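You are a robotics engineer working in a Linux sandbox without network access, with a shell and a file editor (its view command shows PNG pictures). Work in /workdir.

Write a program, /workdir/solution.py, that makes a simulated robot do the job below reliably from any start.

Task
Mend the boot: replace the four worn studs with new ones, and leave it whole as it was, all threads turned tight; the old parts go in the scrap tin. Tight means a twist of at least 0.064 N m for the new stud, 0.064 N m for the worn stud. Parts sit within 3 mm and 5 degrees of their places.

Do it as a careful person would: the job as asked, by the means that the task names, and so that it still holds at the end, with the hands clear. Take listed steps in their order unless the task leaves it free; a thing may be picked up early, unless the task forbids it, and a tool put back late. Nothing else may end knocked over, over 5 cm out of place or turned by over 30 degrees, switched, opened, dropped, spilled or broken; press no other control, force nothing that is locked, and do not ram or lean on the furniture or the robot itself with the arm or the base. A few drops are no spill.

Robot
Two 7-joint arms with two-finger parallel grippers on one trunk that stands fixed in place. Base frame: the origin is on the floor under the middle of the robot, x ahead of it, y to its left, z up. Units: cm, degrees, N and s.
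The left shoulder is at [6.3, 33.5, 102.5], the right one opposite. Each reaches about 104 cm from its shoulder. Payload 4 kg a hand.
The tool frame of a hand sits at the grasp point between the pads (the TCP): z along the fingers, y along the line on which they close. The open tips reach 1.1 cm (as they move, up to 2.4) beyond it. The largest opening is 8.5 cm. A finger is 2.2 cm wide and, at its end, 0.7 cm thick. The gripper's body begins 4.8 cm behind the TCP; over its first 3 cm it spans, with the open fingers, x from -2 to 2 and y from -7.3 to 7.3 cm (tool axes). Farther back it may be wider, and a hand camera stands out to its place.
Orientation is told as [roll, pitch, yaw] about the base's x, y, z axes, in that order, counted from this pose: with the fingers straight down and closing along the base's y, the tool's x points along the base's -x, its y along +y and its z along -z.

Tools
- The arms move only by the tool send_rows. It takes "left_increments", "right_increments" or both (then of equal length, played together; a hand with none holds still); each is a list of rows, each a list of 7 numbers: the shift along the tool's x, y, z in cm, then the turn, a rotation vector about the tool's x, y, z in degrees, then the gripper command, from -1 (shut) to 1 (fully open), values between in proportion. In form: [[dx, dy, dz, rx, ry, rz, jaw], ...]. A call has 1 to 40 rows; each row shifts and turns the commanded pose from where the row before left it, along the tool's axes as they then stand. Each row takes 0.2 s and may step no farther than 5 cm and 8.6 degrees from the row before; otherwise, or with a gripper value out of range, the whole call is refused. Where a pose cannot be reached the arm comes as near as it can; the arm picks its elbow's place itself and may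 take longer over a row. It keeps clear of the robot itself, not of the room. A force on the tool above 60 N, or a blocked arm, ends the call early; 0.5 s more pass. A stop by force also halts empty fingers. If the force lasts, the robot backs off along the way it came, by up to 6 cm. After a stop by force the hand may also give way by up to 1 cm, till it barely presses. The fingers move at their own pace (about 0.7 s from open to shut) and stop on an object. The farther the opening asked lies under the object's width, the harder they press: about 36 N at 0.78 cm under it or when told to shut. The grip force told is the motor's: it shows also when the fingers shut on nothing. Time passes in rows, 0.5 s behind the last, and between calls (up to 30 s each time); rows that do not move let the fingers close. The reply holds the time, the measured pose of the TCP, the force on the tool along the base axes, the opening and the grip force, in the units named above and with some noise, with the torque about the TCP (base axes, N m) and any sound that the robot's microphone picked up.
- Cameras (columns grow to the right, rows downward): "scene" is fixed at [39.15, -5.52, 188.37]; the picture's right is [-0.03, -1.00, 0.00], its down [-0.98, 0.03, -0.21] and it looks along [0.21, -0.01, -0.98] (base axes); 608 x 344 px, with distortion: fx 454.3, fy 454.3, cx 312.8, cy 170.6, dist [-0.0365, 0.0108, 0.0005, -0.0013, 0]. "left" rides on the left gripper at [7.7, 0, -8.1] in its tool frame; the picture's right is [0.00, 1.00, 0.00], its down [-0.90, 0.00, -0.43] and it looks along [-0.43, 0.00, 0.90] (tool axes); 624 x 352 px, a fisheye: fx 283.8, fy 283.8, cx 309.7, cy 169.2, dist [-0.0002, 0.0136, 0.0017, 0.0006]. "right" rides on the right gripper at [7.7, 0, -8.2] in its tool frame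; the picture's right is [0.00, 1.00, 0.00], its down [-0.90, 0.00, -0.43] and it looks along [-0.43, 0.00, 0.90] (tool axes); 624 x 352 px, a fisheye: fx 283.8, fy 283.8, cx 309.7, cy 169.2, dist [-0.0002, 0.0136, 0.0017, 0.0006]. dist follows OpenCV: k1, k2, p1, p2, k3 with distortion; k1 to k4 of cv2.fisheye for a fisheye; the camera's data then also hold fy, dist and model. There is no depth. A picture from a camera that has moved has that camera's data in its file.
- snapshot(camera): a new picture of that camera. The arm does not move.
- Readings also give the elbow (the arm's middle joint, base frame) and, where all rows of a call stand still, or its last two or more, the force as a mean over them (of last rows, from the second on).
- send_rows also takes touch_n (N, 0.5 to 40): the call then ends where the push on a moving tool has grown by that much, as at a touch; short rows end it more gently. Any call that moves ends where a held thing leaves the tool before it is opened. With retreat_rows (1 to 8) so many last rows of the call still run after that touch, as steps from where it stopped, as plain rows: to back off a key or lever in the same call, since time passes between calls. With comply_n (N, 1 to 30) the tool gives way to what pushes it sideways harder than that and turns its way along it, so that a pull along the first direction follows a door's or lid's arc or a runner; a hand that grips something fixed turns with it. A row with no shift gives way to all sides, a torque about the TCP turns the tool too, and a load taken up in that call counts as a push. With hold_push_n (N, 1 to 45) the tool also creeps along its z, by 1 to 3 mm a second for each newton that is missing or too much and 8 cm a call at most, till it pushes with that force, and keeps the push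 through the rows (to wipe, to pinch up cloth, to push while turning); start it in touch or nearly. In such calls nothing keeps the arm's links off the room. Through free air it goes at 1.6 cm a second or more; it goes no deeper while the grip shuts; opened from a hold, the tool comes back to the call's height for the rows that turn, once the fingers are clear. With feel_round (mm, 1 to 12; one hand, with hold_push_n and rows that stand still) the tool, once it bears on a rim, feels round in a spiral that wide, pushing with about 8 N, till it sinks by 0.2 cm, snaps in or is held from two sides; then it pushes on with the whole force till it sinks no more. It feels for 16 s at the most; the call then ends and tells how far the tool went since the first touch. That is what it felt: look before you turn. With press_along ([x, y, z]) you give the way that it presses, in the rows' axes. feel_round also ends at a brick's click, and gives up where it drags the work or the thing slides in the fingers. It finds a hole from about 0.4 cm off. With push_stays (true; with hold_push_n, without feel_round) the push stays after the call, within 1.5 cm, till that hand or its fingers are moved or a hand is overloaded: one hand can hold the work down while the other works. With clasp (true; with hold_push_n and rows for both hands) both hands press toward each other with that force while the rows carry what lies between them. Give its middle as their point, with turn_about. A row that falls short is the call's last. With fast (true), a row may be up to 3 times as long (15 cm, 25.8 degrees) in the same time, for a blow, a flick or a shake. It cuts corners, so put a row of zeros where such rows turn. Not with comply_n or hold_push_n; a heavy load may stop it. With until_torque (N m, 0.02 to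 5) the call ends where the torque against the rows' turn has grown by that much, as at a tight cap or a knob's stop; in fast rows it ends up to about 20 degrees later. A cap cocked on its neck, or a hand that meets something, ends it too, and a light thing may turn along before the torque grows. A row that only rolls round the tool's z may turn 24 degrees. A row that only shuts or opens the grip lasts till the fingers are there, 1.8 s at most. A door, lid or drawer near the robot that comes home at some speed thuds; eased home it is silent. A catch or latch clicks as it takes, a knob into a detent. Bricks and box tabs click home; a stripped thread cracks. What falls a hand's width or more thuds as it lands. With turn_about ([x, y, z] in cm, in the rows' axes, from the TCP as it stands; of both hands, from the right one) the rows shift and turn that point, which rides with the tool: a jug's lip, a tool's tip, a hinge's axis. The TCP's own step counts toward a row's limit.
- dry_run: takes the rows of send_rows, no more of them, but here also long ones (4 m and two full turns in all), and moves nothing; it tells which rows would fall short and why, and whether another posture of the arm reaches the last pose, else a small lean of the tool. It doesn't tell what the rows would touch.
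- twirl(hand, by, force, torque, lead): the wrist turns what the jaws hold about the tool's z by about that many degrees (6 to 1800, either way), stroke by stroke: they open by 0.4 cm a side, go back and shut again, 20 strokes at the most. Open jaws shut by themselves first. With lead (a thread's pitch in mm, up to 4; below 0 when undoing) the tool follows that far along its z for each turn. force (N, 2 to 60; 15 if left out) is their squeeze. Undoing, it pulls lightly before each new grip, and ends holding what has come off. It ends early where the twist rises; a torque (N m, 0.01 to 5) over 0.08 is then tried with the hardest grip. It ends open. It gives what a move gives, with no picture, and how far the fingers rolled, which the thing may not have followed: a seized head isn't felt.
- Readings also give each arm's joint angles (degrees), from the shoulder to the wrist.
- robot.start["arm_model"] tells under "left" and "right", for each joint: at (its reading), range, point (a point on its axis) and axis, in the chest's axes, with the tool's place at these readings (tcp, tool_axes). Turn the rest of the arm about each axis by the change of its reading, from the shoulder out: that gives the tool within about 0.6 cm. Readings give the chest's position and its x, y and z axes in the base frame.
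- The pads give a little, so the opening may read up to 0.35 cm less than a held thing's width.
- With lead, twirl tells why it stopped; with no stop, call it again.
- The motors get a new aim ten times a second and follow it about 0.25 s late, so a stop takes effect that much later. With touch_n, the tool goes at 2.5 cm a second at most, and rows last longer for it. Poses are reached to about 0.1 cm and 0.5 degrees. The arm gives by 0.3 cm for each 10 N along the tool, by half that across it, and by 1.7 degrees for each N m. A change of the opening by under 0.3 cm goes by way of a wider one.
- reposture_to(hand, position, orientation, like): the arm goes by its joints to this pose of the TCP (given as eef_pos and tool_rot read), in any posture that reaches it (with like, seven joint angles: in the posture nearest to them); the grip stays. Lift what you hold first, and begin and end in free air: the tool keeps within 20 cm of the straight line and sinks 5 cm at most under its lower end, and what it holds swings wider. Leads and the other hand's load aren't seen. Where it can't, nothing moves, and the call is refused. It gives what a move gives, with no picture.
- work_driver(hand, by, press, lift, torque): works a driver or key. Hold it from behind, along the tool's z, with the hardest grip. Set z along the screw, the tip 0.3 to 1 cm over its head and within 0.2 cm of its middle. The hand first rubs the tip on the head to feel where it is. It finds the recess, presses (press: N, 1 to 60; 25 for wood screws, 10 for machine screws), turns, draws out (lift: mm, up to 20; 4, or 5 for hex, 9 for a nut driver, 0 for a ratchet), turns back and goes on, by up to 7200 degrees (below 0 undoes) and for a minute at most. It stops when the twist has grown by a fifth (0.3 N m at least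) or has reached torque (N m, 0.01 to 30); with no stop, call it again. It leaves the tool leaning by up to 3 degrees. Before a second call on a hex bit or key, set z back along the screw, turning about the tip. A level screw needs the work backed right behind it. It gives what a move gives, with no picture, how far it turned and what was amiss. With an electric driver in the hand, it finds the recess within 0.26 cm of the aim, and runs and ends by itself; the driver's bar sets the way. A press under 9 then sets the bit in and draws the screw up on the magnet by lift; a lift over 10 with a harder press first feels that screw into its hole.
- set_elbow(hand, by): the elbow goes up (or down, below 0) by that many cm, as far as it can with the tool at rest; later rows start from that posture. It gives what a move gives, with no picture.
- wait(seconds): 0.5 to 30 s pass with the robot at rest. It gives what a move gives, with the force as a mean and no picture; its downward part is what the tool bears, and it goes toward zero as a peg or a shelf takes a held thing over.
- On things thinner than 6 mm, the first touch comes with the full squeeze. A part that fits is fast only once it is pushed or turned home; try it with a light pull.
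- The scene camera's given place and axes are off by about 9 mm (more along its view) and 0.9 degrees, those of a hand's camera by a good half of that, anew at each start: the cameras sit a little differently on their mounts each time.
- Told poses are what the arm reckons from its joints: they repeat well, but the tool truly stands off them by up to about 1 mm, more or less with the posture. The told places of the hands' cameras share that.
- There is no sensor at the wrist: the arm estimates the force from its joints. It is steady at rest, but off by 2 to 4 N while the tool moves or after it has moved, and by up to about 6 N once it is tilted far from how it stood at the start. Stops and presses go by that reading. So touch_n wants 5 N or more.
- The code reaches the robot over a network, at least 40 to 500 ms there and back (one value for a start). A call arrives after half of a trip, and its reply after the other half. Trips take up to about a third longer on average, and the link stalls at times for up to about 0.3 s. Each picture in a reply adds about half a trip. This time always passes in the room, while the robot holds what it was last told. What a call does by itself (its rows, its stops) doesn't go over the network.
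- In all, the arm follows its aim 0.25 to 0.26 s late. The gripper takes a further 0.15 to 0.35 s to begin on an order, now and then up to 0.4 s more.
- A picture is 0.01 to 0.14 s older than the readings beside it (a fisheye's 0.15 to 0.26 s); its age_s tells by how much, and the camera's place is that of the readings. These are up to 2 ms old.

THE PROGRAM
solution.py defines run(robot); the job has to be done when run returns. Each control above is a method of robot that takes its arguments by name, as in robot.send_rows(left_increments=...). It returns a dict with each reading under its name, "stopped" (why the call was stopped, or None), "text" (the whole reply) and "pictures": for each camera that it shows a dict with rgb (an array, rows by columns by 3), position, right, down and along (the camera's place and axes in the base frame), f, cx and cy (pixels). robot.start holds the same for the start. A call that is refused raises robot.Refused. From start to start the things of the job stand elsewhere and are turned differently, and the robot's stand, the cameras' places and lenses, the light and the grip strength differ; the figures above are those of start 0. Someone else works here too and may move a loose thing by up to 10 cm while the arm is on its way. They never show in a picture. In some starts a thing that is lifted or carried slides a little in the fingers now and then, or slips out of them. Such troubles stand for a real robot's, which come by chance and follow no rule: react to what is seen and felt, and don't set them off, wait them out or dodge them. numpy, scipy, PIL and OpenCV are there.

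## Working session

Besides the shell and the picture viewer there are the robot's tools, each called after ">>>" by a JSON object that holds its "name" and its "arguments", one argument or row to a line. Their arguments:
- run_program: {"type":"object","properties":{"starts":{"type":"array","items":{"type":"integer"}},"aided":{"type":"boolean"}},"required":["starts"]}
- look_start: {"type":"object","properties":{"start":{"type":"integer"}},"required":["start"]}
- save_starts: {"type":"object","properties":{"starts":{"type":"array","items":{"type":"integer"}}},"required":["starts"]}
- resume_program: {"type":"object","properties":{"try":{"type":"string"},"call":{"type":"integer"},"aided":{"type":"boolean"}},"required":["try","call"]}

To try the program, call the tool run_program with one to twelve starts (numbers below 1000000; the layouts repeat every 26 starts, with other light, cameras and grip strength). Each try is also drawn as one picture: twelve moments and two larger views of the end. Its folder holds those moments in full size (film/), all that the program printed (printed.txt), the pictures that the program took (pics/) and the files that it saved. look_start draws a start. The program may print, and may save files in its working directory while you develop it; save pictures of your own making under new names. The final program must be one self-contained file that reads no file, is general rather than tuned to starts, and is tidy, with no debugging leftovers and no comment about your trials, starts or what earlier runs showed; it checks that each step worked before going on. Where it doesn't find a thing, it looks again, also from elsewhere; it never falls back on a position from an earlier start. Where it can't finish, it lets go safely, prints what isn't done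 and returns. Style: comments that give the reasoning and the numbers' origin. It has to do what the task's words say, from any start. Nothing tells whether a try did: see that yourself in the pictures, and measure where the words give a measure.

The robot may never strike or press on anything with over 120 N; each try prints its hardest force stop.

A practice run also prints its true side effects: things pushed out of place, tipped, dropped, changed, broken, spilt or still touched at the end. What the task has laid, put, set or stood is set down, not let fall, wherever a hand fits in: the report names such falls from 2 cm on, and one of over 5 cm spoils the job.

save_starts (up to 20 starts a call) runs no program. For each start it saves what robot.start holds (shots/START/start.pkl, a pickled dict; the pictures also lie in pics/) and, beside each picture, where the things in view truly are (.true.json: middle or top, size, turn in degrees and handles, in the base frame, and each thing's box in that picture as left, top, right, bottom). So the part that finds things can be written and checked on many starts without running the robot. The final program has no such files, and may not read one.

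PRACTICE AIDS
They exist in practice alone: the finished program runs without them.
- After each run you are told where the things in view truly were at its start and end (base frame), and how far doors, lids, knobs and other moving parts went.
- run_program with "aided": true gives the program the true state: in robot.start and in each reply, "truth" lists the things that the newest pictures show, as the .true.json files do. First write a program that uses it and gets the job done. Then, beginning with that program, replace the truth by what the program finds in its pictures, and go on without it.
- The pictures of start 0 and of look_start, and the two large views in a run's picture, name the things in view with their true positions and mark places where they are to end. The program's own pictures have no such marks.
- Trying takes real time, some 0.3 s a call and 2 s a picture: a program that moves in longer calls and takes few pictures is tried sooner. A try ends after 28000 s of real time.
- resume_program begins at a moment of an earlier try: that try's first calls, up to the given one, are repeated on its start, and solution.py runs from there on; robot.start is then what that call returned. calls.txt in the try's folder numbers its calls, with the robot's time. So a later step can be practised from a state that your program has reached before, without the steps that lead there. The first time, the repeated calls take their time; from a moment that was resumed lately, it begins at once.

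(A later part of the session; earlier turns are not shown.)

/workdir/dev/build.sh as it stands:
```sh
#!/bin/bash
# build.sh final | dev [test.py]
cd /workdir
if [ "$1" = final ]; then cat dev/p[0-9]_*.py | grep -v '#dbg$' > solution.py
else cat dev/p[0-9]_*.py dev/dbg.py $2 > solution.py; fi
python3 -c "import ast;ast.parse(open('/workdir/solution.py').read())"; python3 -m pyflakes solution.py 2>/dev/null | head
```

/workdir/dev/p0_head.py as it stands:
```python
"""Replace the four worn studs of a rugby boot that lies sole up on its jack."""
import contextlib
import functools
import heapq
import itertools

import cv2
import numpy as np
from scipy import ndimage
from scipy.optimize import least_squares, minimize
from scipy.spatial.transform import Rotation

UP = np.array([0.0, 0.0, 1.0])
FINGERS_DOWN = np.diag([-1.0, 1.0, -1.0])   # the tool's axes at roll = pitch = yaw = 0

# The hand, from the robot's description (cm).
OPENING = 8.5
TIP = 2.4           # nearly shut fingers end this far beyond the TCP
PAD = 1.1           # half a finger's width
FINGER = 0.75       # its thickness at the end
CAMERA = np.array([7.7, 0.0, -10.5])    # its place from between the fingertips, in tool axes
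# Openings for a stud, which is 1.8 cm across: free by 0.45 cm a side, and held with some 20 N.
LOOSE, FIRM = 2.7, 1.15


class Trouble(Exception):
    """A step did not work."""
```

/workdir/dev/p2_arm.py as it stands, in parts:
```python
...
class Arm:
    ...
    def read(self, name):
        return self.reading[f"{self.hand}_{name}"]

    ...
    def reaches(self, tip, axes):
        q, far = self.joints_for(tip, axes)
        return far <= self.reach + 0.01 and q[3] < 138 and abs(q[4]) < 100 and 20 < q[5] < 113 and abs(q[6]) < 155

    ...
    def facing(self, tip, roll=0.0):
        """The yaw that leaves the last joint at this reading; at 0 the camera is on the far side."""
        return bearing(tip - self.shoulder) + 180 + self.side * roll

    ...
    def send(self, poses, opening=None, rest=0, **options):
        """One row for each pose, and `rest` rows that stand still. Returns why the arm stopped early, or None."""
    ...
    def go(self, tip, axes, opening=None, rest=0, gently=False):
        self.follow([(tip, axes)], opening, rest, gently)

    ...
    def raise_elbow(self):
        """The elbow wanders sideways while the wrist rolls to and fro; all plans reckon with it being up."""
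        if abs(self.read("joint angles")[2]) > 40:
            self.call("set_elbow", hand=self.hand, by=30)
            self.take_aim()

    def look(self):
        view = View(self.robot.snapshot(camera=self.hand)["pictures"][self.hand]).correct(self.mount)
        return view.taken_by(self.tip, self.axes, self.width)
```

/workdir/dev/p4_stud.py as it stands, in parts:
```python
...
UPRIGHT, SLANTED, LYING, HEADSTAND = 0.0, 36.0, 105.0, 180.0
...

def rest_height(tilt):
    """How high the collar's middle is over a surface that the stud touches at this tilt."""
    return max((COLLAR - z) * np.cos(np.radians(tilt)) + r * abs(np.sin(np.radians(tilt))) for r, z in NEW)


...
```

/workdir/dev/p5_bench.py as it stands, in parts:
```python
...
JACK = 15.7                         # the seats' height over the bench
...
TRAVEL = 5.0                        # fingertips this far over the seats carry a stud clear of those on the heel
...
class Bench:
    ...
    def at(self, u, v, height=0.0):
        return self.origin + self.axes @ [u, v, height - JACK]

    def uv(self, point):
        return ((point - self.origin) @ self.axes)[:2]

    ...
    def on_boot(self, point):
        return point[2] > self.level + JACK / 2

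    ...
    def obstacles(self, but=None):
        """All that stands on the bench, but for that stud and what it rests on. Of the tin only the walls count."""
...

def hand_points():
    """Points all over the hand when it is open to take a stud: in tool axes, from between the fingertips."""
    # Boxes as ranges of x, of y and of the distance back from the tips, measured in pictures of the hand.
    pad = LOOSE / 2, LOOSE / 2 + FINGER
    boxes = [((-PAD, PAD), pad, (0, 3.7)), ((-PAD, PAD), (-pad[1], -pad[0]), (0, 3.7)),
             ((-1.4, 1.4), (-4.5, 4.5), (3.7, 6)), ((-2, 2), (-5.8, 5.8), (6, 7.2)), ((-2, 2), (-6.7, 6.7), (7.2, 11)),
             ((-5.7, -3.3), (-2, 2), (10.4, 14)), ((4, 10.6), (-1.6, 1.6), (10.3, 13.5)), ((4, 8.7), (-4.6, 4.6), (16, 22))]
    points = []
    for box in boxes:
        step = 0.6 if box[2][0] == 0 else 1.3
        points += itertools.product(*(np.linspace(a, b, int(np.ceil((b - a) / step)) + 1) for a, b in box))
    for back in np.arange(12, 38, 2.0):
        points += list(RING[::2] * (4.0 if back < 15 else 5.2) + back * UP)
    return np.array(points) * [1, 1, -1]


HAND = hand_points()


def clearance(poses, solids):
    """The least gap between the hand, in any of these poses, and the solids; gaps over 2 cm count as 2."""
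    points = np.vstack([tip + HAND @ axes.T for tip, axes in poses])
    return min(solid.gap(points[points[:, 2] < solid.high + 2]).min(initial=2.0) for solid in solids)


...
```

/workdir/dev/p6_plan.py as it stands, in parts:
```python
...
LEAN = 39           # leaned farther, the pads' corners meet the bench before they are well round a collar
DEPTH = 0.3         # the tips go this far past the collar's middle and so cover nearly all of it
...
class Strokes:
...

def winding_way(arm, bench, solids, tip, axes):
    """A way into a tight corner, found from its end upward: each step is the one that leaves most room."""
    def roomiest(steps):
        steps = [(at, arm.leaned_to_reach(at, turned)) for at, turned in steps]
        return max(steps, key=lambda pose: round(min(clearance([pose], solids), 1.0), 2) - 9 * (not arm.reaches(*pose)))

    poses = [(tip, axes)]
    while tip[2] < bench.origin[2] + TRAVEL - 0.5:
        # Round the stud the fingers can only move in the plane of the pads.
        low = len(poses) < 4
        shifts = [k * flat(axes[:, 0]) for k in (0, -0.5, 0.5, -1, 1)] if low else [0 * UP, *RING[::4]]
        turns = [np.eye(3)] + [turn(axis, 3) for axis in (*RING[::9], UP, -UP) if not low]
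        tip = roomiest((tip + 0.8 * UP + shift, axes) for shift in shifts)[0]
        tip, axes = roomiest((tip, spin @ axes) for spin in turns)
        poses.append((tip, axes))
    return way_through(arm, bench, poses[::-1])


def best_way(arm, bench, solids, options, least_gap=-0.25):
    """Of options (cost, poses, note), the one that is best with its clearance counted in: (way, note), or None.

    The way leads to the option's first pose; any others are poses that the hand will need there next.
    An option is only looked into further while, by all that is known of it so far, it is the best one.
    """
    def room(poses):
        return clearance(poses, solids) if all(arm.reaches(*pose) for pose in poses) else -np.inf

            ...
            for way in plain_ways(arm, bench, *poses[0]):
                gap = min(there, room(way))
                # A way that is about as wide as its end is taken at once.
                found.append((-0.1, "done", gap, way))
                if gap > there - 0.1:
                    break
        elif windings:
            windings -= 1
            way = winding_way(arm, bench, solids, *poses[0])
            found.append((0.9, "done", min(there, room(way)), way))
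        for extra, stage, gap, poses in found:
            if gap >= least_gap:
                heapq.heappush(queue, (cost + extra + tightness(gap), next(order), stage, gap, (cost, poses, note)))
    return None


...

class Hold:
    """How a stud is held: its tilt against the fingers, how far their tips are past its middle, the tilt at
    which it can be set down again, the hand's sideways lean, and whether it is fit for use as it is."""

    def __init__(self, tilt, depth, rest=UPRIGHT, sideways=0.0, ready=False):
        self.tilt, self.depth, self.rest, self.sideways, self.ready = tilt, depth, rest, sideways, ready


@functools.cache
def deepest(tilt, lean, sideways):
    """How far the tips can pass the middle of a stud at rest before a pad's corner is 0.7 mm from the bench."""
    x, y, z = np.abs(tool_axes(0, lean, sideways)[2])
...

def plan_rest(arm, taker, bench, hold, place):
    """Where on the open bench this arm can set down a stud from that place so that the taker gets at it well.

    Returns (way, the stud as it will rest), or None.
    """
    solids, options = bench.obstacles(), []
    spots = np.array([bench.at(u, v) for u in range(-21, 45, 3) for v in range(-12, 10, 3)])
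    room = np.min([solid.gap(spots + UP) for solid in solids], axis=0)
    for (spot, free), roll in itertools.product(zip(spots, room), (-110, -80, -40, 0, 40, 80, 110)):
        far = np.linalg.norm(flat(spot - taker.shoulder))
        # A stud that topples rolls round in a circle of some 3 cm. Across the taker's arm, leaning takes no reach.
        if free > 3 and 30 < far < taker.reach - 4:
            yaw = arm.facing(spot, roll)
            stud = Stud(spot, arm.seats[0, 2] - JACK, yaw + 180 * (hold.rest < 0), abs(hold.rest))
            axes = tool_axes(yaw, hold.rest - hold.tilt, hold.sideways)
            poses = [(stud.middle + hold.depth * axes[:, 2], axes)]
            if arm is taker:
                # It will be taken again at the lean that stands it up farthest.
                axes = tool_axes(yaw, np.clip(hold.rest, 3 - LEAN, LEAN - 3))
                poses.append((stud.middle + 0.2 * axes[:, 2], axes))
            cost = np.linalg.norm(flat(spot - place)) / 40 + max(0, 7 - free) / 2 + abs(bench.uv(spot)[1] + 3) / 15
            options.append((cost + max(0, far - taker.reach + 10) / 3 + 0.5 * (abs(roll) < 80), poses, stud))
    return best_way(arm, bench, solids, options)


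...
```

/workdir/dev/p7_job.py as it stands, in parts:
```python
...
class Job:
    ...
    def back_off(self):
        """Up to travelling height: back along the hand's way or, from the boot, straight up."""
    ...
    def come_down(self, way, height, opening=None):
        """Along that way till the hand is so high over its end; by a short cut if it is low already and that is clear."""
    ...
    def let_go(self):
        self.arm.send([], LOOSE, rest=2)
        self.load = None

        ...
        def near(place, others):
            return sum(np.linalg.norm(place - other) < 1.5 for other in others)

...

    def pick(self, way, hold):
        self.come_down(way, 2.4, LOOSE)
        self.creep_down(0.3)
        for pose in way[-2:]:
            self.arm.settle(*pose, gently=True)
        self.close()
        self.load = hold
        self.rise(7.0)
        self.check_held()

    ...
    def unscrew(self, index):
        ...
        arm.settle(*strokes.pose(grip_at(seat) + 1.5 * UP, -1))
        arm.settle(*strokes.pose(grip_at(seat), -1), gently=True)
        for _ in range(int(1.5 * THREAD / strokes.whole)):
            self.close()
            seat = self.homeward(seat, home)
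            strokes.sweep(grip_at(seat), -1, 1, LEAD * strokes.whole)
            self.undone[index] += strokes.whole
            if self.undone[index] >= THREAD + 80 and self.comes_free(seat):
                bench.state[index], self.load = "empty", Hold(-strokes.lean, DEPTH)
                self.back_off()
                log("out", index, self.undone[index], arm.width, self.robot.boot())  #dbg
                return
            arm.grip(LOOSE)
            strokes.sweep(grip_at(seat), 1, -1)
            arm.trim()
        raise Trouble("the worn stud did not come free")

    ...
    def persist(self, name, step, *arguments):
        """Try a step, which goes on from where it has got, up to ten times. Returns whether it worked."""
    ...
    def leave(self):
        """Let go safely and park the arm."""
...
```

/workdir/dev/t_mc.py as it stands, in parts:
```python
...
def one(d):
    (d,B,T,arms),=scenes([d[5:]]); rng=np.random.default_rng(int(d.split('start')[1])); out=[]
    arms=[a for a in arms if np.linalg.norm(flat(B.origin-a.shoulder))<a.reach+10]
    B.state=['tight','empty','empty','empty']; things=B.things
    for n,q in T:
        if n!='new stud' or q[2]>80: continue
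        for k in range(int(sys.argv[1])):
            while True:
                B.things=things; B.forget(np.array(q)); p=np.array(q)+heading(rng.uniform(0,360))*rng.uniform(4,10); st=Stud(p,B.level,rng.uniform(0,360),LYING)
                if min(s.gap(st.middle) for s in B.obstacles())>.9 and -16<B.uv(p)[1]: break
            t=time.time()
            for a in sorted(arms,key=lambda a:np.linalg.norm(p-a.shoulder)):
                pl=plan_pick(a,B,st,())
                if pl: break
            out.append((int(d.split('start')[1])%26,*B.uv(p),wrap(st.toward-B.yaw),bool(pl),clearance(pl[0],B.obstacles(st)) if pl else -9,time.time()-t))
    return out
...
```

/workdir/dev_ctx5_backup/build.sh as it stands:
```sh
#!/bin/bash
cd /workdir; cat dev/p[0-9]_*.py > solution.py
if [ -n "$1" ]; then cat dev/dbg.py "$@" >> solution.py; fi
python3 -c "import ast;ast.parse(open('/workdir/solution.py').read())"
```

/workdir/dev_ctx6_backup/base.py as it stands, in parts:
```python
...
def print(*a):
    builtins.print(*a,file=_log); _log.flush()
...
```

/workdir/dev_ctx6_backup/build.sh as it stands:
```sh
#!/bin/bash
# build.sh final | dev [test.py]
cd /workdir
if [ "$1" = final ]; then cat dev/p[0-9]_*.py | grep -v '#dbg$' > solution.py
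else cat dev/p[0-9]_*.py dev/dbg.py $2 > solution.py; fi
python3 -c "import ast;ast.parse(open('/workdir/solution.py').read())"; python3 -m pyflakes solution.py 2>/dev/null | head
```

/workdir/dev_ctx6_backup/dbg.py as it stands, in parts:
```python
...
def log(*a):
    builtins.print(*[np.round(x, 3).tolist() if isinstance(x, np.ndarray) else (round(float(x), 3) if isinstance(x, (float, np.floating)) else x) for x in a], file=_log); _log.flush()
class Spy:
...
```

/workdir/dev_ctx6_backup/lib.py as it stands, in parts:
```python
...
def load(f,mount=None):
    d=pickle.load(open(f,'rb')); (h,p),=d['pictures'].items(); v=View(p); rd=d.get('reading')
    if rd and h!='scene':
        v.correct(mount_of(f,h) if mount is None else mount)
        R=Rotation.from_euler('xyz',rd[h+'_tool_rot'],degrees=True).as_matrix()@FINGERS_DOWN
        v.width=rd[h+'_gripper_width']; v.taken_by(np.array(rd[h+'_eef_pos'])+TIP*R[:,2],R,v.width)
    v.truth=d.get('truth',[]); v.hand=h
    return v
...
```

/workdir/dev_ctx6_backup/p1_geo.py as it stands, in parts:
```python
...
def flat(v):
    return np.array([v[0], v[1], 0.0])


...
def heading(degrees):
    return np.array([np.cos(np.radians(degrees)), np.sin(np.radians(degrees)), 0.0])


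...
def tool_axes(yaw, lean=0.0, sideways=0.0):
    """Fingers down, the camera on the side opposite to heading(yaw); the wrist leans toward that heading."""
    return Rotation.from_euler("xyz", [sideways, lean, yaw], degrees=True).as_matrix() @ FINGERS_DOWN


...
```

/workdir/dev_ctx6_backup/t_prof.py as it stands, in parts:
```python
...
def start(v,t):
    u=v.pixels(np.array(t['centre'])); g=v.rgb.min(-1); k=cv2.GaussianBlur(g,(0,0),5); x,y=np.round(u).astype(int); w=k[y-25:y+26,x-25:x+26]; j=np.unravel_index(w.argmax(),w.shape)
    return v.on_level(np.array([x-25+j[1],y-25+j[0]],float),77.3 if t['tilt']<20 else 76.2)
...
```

```bash
cd /workdir && python3 - <<'E'
import pickle
for f in ('runs/015_start54/v0296.pkl','runs/015_start54/v0294.pkl'):
    try: print([t for t in pickle.load(open(f,'rb'))['truth'] if 'tin' in t['name']])
    except Exception as e: print(e)
def sub(f,a,b,n=1):
    s=open(f).read(); assert s.count(a)>=1,(f,a[:60]); open(f,'w').write(s.replace(a,b,n))
B='dev/p5_bench.py'
sub(B,'''def hand_points():
    """Points all over the hand when it is open to take a stud: in tool axes, from between the fingertips."""''','''@functools.cache
def hand_points(opening):
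    """Points all over the hand when it is open to take a stud: in tool axes, from between the fingertips."""''')
sub(B,"pad = LOOSE / 2, LOOSE / 2 + FINGER","pad = opening / 2, opening / 2 + FINGER")
sub(B,'''HAND = hand_points()


def clearance(poses, solids):''','''def clearance(poses, solids, opening=LOOSE):''')
sub(B,"tip + HAND @ axes.T","tip + hand_points(opening) @ axes.T")
sub('dev/p0_head.py','''LOOSE, FIRM = 2.7, 1.15
''','''LOOSE, FIRM = 2.7, 1.15
WIDE = 3.5          # free of it lengthwise too
''')
P='dev/p6_plan.py'
sub(P,"def winding_way(arm, bench, solids, tip, axes):","def winding_way(arm, bench, room, tip, axes):")
sub(P,"key=lambda pose: round(min(clearance([pose], solids), 1.0), 2) - 9 * (not arm.reaches(*pose)))","key=lambda pose: np.round(min(room([pose]), 1.0), 2))")
sub(P,"def best_way(arm, bench, solids, options, least_gap=-0.25):","def best_way(arm, bench, solids, options, least_gap=-0.25, opening=LOOSE):")
sub(P,"return clearance(poses, solids) if all","return clearance(poses, solids, opening) if all")
sub(P,"winding_way(arm, bench, solids, *poses[0])","winding_way(arm, bench, room, *poses[0])")
s=open(P).read()
a=s.index('class Hold:'); b=s.index('def plan_rest(')
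s=s[:a]+'''@dataclasses.dataclass
class Hold:
    """How a stud is held."""

    tilt: float                 # against the fingers
    rest: float = UPRIGHT       # the tilt at which it can be set down again
    sideways: float = 0.0       # the hand's lean across the pads
    aside: float = 0.0          # how far the pads' middle is beside the stud's
    depth: float = DEPTH        # and their tips past it
    opening: float = LOOSE      # at which the fingers are free of it
    ready: bool = False         # whether it can go straight on to the boot or the tin

    def pose(self, middle, yaw, tilt):
        """The hand's pose that has the stud at that place and tilt."""
        axes = tool_axes(yaw, tilt - self.tilt, self.sideways)
        return middle + axes @ [self.aside, 0, self.depth], axes

    def deepest(self, tilt):
        """How far the tips can pass the middle of the stud, at rest at that tilt, before a pad is 0.7 mm from the bench."""
        lean, sideways = np.radians([tilt - self.tilt, self.sideways])
        x, y, z = np.sin(lean), np.cos(lean) * np.sin(sideways), np.cos(lean) * np.cos(sideways)
        return (rest_height(abs(tilt)) + self.aside * x - PAD * abs(x) - (self.opening / 2 + FINGER) * abs(y) - 0.07) / z


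def grasps(arm, stud, wanted, leans, skews=(0,), sideways_leans=(0,), asides=(0,), opening=LOOSE):
    """The options for taking a stud; to go straight on to the boot it must stand and be held at a wanted lean.

    A stud that lies is stood up in steps: taken with the hand leaned one way, set down with it leaned
    the other. One that can only be taken askew, or leaned very far, is first moved as it is.
    """
    if stud.tilt in (UPRIGHT, HEADSTAND):
        turns = [(arm.facing(stud.middle, roll), stud.tilt, 0, abs(roll) / 300) for roll in range(-150, 151, 10)]
    else:
        turns = [(stud.toward + flip + skew, sign * stud.tilt, skew, 0) for flip, sign in ((0, 1), (180, -1)) for skew in skews]
    for lean, sideways, aside, (yaw, tilt, skew, cost) in itertools.product(leans, sideways_leans, asides, turns):
        squarely = not (skew or sideways or aside)
        rests = [sign * rest for rest in (UPRIGHT, SLANTED, LYING) for sign in (1, -1)
                 if squarely and rest < abs(tilt) and abs(sign * rest - tilt + lean) <= LEAN]
        hold = Hold(tilt - lean, (rests + [tilt])[0], sideways, aside, opening=opening)
        if stud.worn:
            hold.ready, hold.depth = bool(wanted), min(0.8, hold.deepest(tilt))
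            cost += (abs(lean) + abs(sideways)) / 20 + abs(aside)
        elif tilt == UPRIGHT and lean in wanted and squarely:
            hold.ready = True
        else:
            hold.depth = min(0.45, hold.deepest(tilt), hold.deepest(hold.rest))
            cost += 3 + abs(hold.rest) / 20 + max(abs(lean), abs(hold.rest - hold.tilt)) / 20
            # Pads hold best flat on the collar, and next best on the two ends.
            cost += min(abs(skew), 110 - abs(skew)) / 25 + abs(sideways) / 8 + abs(aside)
        if hold.depth > 0.08:
            # The middle of its length is 0.25 cm from the collar's.
            middle = stud.middle + 0.25 * abs(np.sin(np.radians(skew))) * heading(stud.toward)
            yield cost, [hold.pose(middle, yaw, tilt)], hold


def plan_pick(arm, bench, stud, wanted):
    """How to take this stud: (way, hold), or None. Squarely if there is room, else a little askew, else anyhow."""
    solids = bench.obstacles(but=stud)
    # Beyond -42 degrees the camera comes down on the bench, beyond 54 the gripper's body. The sole is not as flat.
    leans = range(-12, 13, 3) if bench.on_boot(stud.middle) else range(-42, 55, 3)
    askew = grasps(arm, stud, wanted, leans, (0, -12, 12, -25, 25), range(-16, 17, 4))
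    opening = WIDE if stud.tilt in (SLANTED, LYING) else LOOSE
    anyhow = grasps(arm, stud, wanted, leans[::2], range(-90, 90, 15), range(-16, 17, 8), (0, -0.6, 0.6), opening)
    return (best_way(arm, bench, solids, grasps(arm, stud, wanted, leans), least_gap=0.2)
            or best_way(arm, bench, solids, askew, least_gap=0.0 if opening == WIDE else -0.25)
            or best_way(arm, bench, solids, anyhow, opening=opening))


'''+s[b:]
open(P,'w').write(s)
sub(P,'''            axes = tool_axes(yaw, hold.rest - hold.tilt, hold.sideways)
            poses = [(stud.middle + hold.depth * axes[:, 2], axes)]
''','''            poses = [hold.pose(stud.middle, yaw, hold.rest)]
''')
sub(P,'''poses, stud))
    return best_way(arm, bench, solids, options)''','''poses, stud))
    return best_way(arm, bench, solids, options, opening=hold.opening)''')
sub('dev/p0_head.py',"import functools","import dataclasses\nimport functools")
sub('dev/p4_stud.py',"def rest_height(tilt):","@functools.cache\ndef rest_height(tilt):")
J='dev/p7_job.py'
sub(J,"Hold(-strokes.lean, DEPTH)","Hold(-strokes.lean)")
sub(J,'''    def pick(self, way, hold):
        self.come_down(way, 2.4, LOOSE)''','''    def pick(self, way, hold):
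        self.come_down(way, 2.4, hold.opening)''')
sub(J,'''        self.arm.send([], LOOSE, rest=2)
        self.load = None''','''        self.arm.send([], self.load.opening if self.load else LOOSE, rest=2)
        self.load = None''')
E
python3 - <<'E'
exec(open('/workdir/dev/lib.py').read())
print(tool_axes(30,25,12)[2], np.sin(np.radians(25)), np.cos(np.radians(25))*np.sin(np.radians(12)))
E
sed -i 's/clearance(pl\[0\],B.obstacles(st))/clearance(pl[0],B.obstacles(st),pl[1].opening)/' dev/t_mc.py; time timeout 570 python3 dev/t_mc.py 3
```

```text
[{'name': 'scrap tin', 'top': [67.8, 22.7, 75.4], 'size': [11.4, 11.4], 'yaw': -91.0}, {'name': 'black polish tin', 'centre': [86.0, -4.0, 75.8], 'size': [7.0, 7.0, 1.6], 'yaw': -80.0, 'tilt': 0, 'foot_top_z': [75.0, 76.6]}, {'name': 'scrap tin', 'centre': [67.8, 22.7, 76.4], 'size': [12.0, 12.0, 2.8], 'yaw': -91.0, 'tilt': 0, 'foot_top_z': [75.0, 77.8]}]
[Errno 2] No such file or directory: 'runs/015_start54/v0294.pkl'
[ 0.423  0.188 -0.887] 0.42261826174069944 0.18843198440409165
156 fail 5 tight 11 time [ 0.095  7.414 18.33 ]
[[   3.    -6.7   11.3  -47.4    0.    -9.     7.6]
 [   3.     4.2    9.   105.8    0.    -9.     9. ]
 [   3.     0.9    8.6   44.7    0.    -9.    10.8]
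 [   2.     8.1   -0.1 -172.4    0.    -9.    18.3]
 [  23.     4.7    8.1  148.4    0.    -9.    14.7]]
real	2m43.023s
user	5m6.445s
sys	0m3.013s
```

```bash
cd /workdir
cat > dev/t_inject.py <<'E'

def run(robot):
    robot = Spy(robot); job = Job(robot)
    rng = np.random.default_rng(int(abs(robot.start['left_eef_pos'][0] * 100)))
    drops = {'worn': 0, 'new': 0}
    def drop(where):
        arm = job.arm; job.back_off(); tip, axes = arm.aim
        if where is not None:
            tip = job.bench.at(*where, JACK + TRAVEL); arm.go(tip, tool_axes(arm.facing(tip)))
        arm.send([], LOOSE, rest=4); arm.look()
        log('INJECT', where, [(n, job.bench.uv(np.array(c)).round(1).tolist(), c[2], t) for n, c, y, t in robot.near(arm.tip, r=40) if t > 10 or c[2] < 80 and n == 'worn'])
        raise Trouble('injected')
    scrap0 = Job.scrap
    def scrap(self):
        if drops['worn'] == self.scrapped:
            drops['worn'] += 1
            drop(None if self.scrapped == 0 else (rng.uniform(-22, -5), rng.choice([-7.5, 6])))
        scrap0(self)
    Job.scrap = scrap
    fetch0 = Job.fetch
    def fetch(self, index=None):
        s = fetch0(self, index)
        if index is not None and not drops['new']:
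            drops['new'] = 1
            drop((-2.8, -2.7) if rng.uniform() < .5 else (rng.uniform(9, 22), rng.uniform(-6, 6)))
        return s
    Job.fetch = fetch
    try:
        if job.persist("Finding the boot", job.prepare):
            for index in (0, 1):
                job.persist("Removing", job.remove, index)
            job.persist("Fitting", job.fit, 0)
    finally:
        job.leave(); log('END', job.bench and job.bench.state, job.scrapped, robot.last['clock'])
E
dev/build.sh dev dev/t_inject.py
```

```text
(no output)
```

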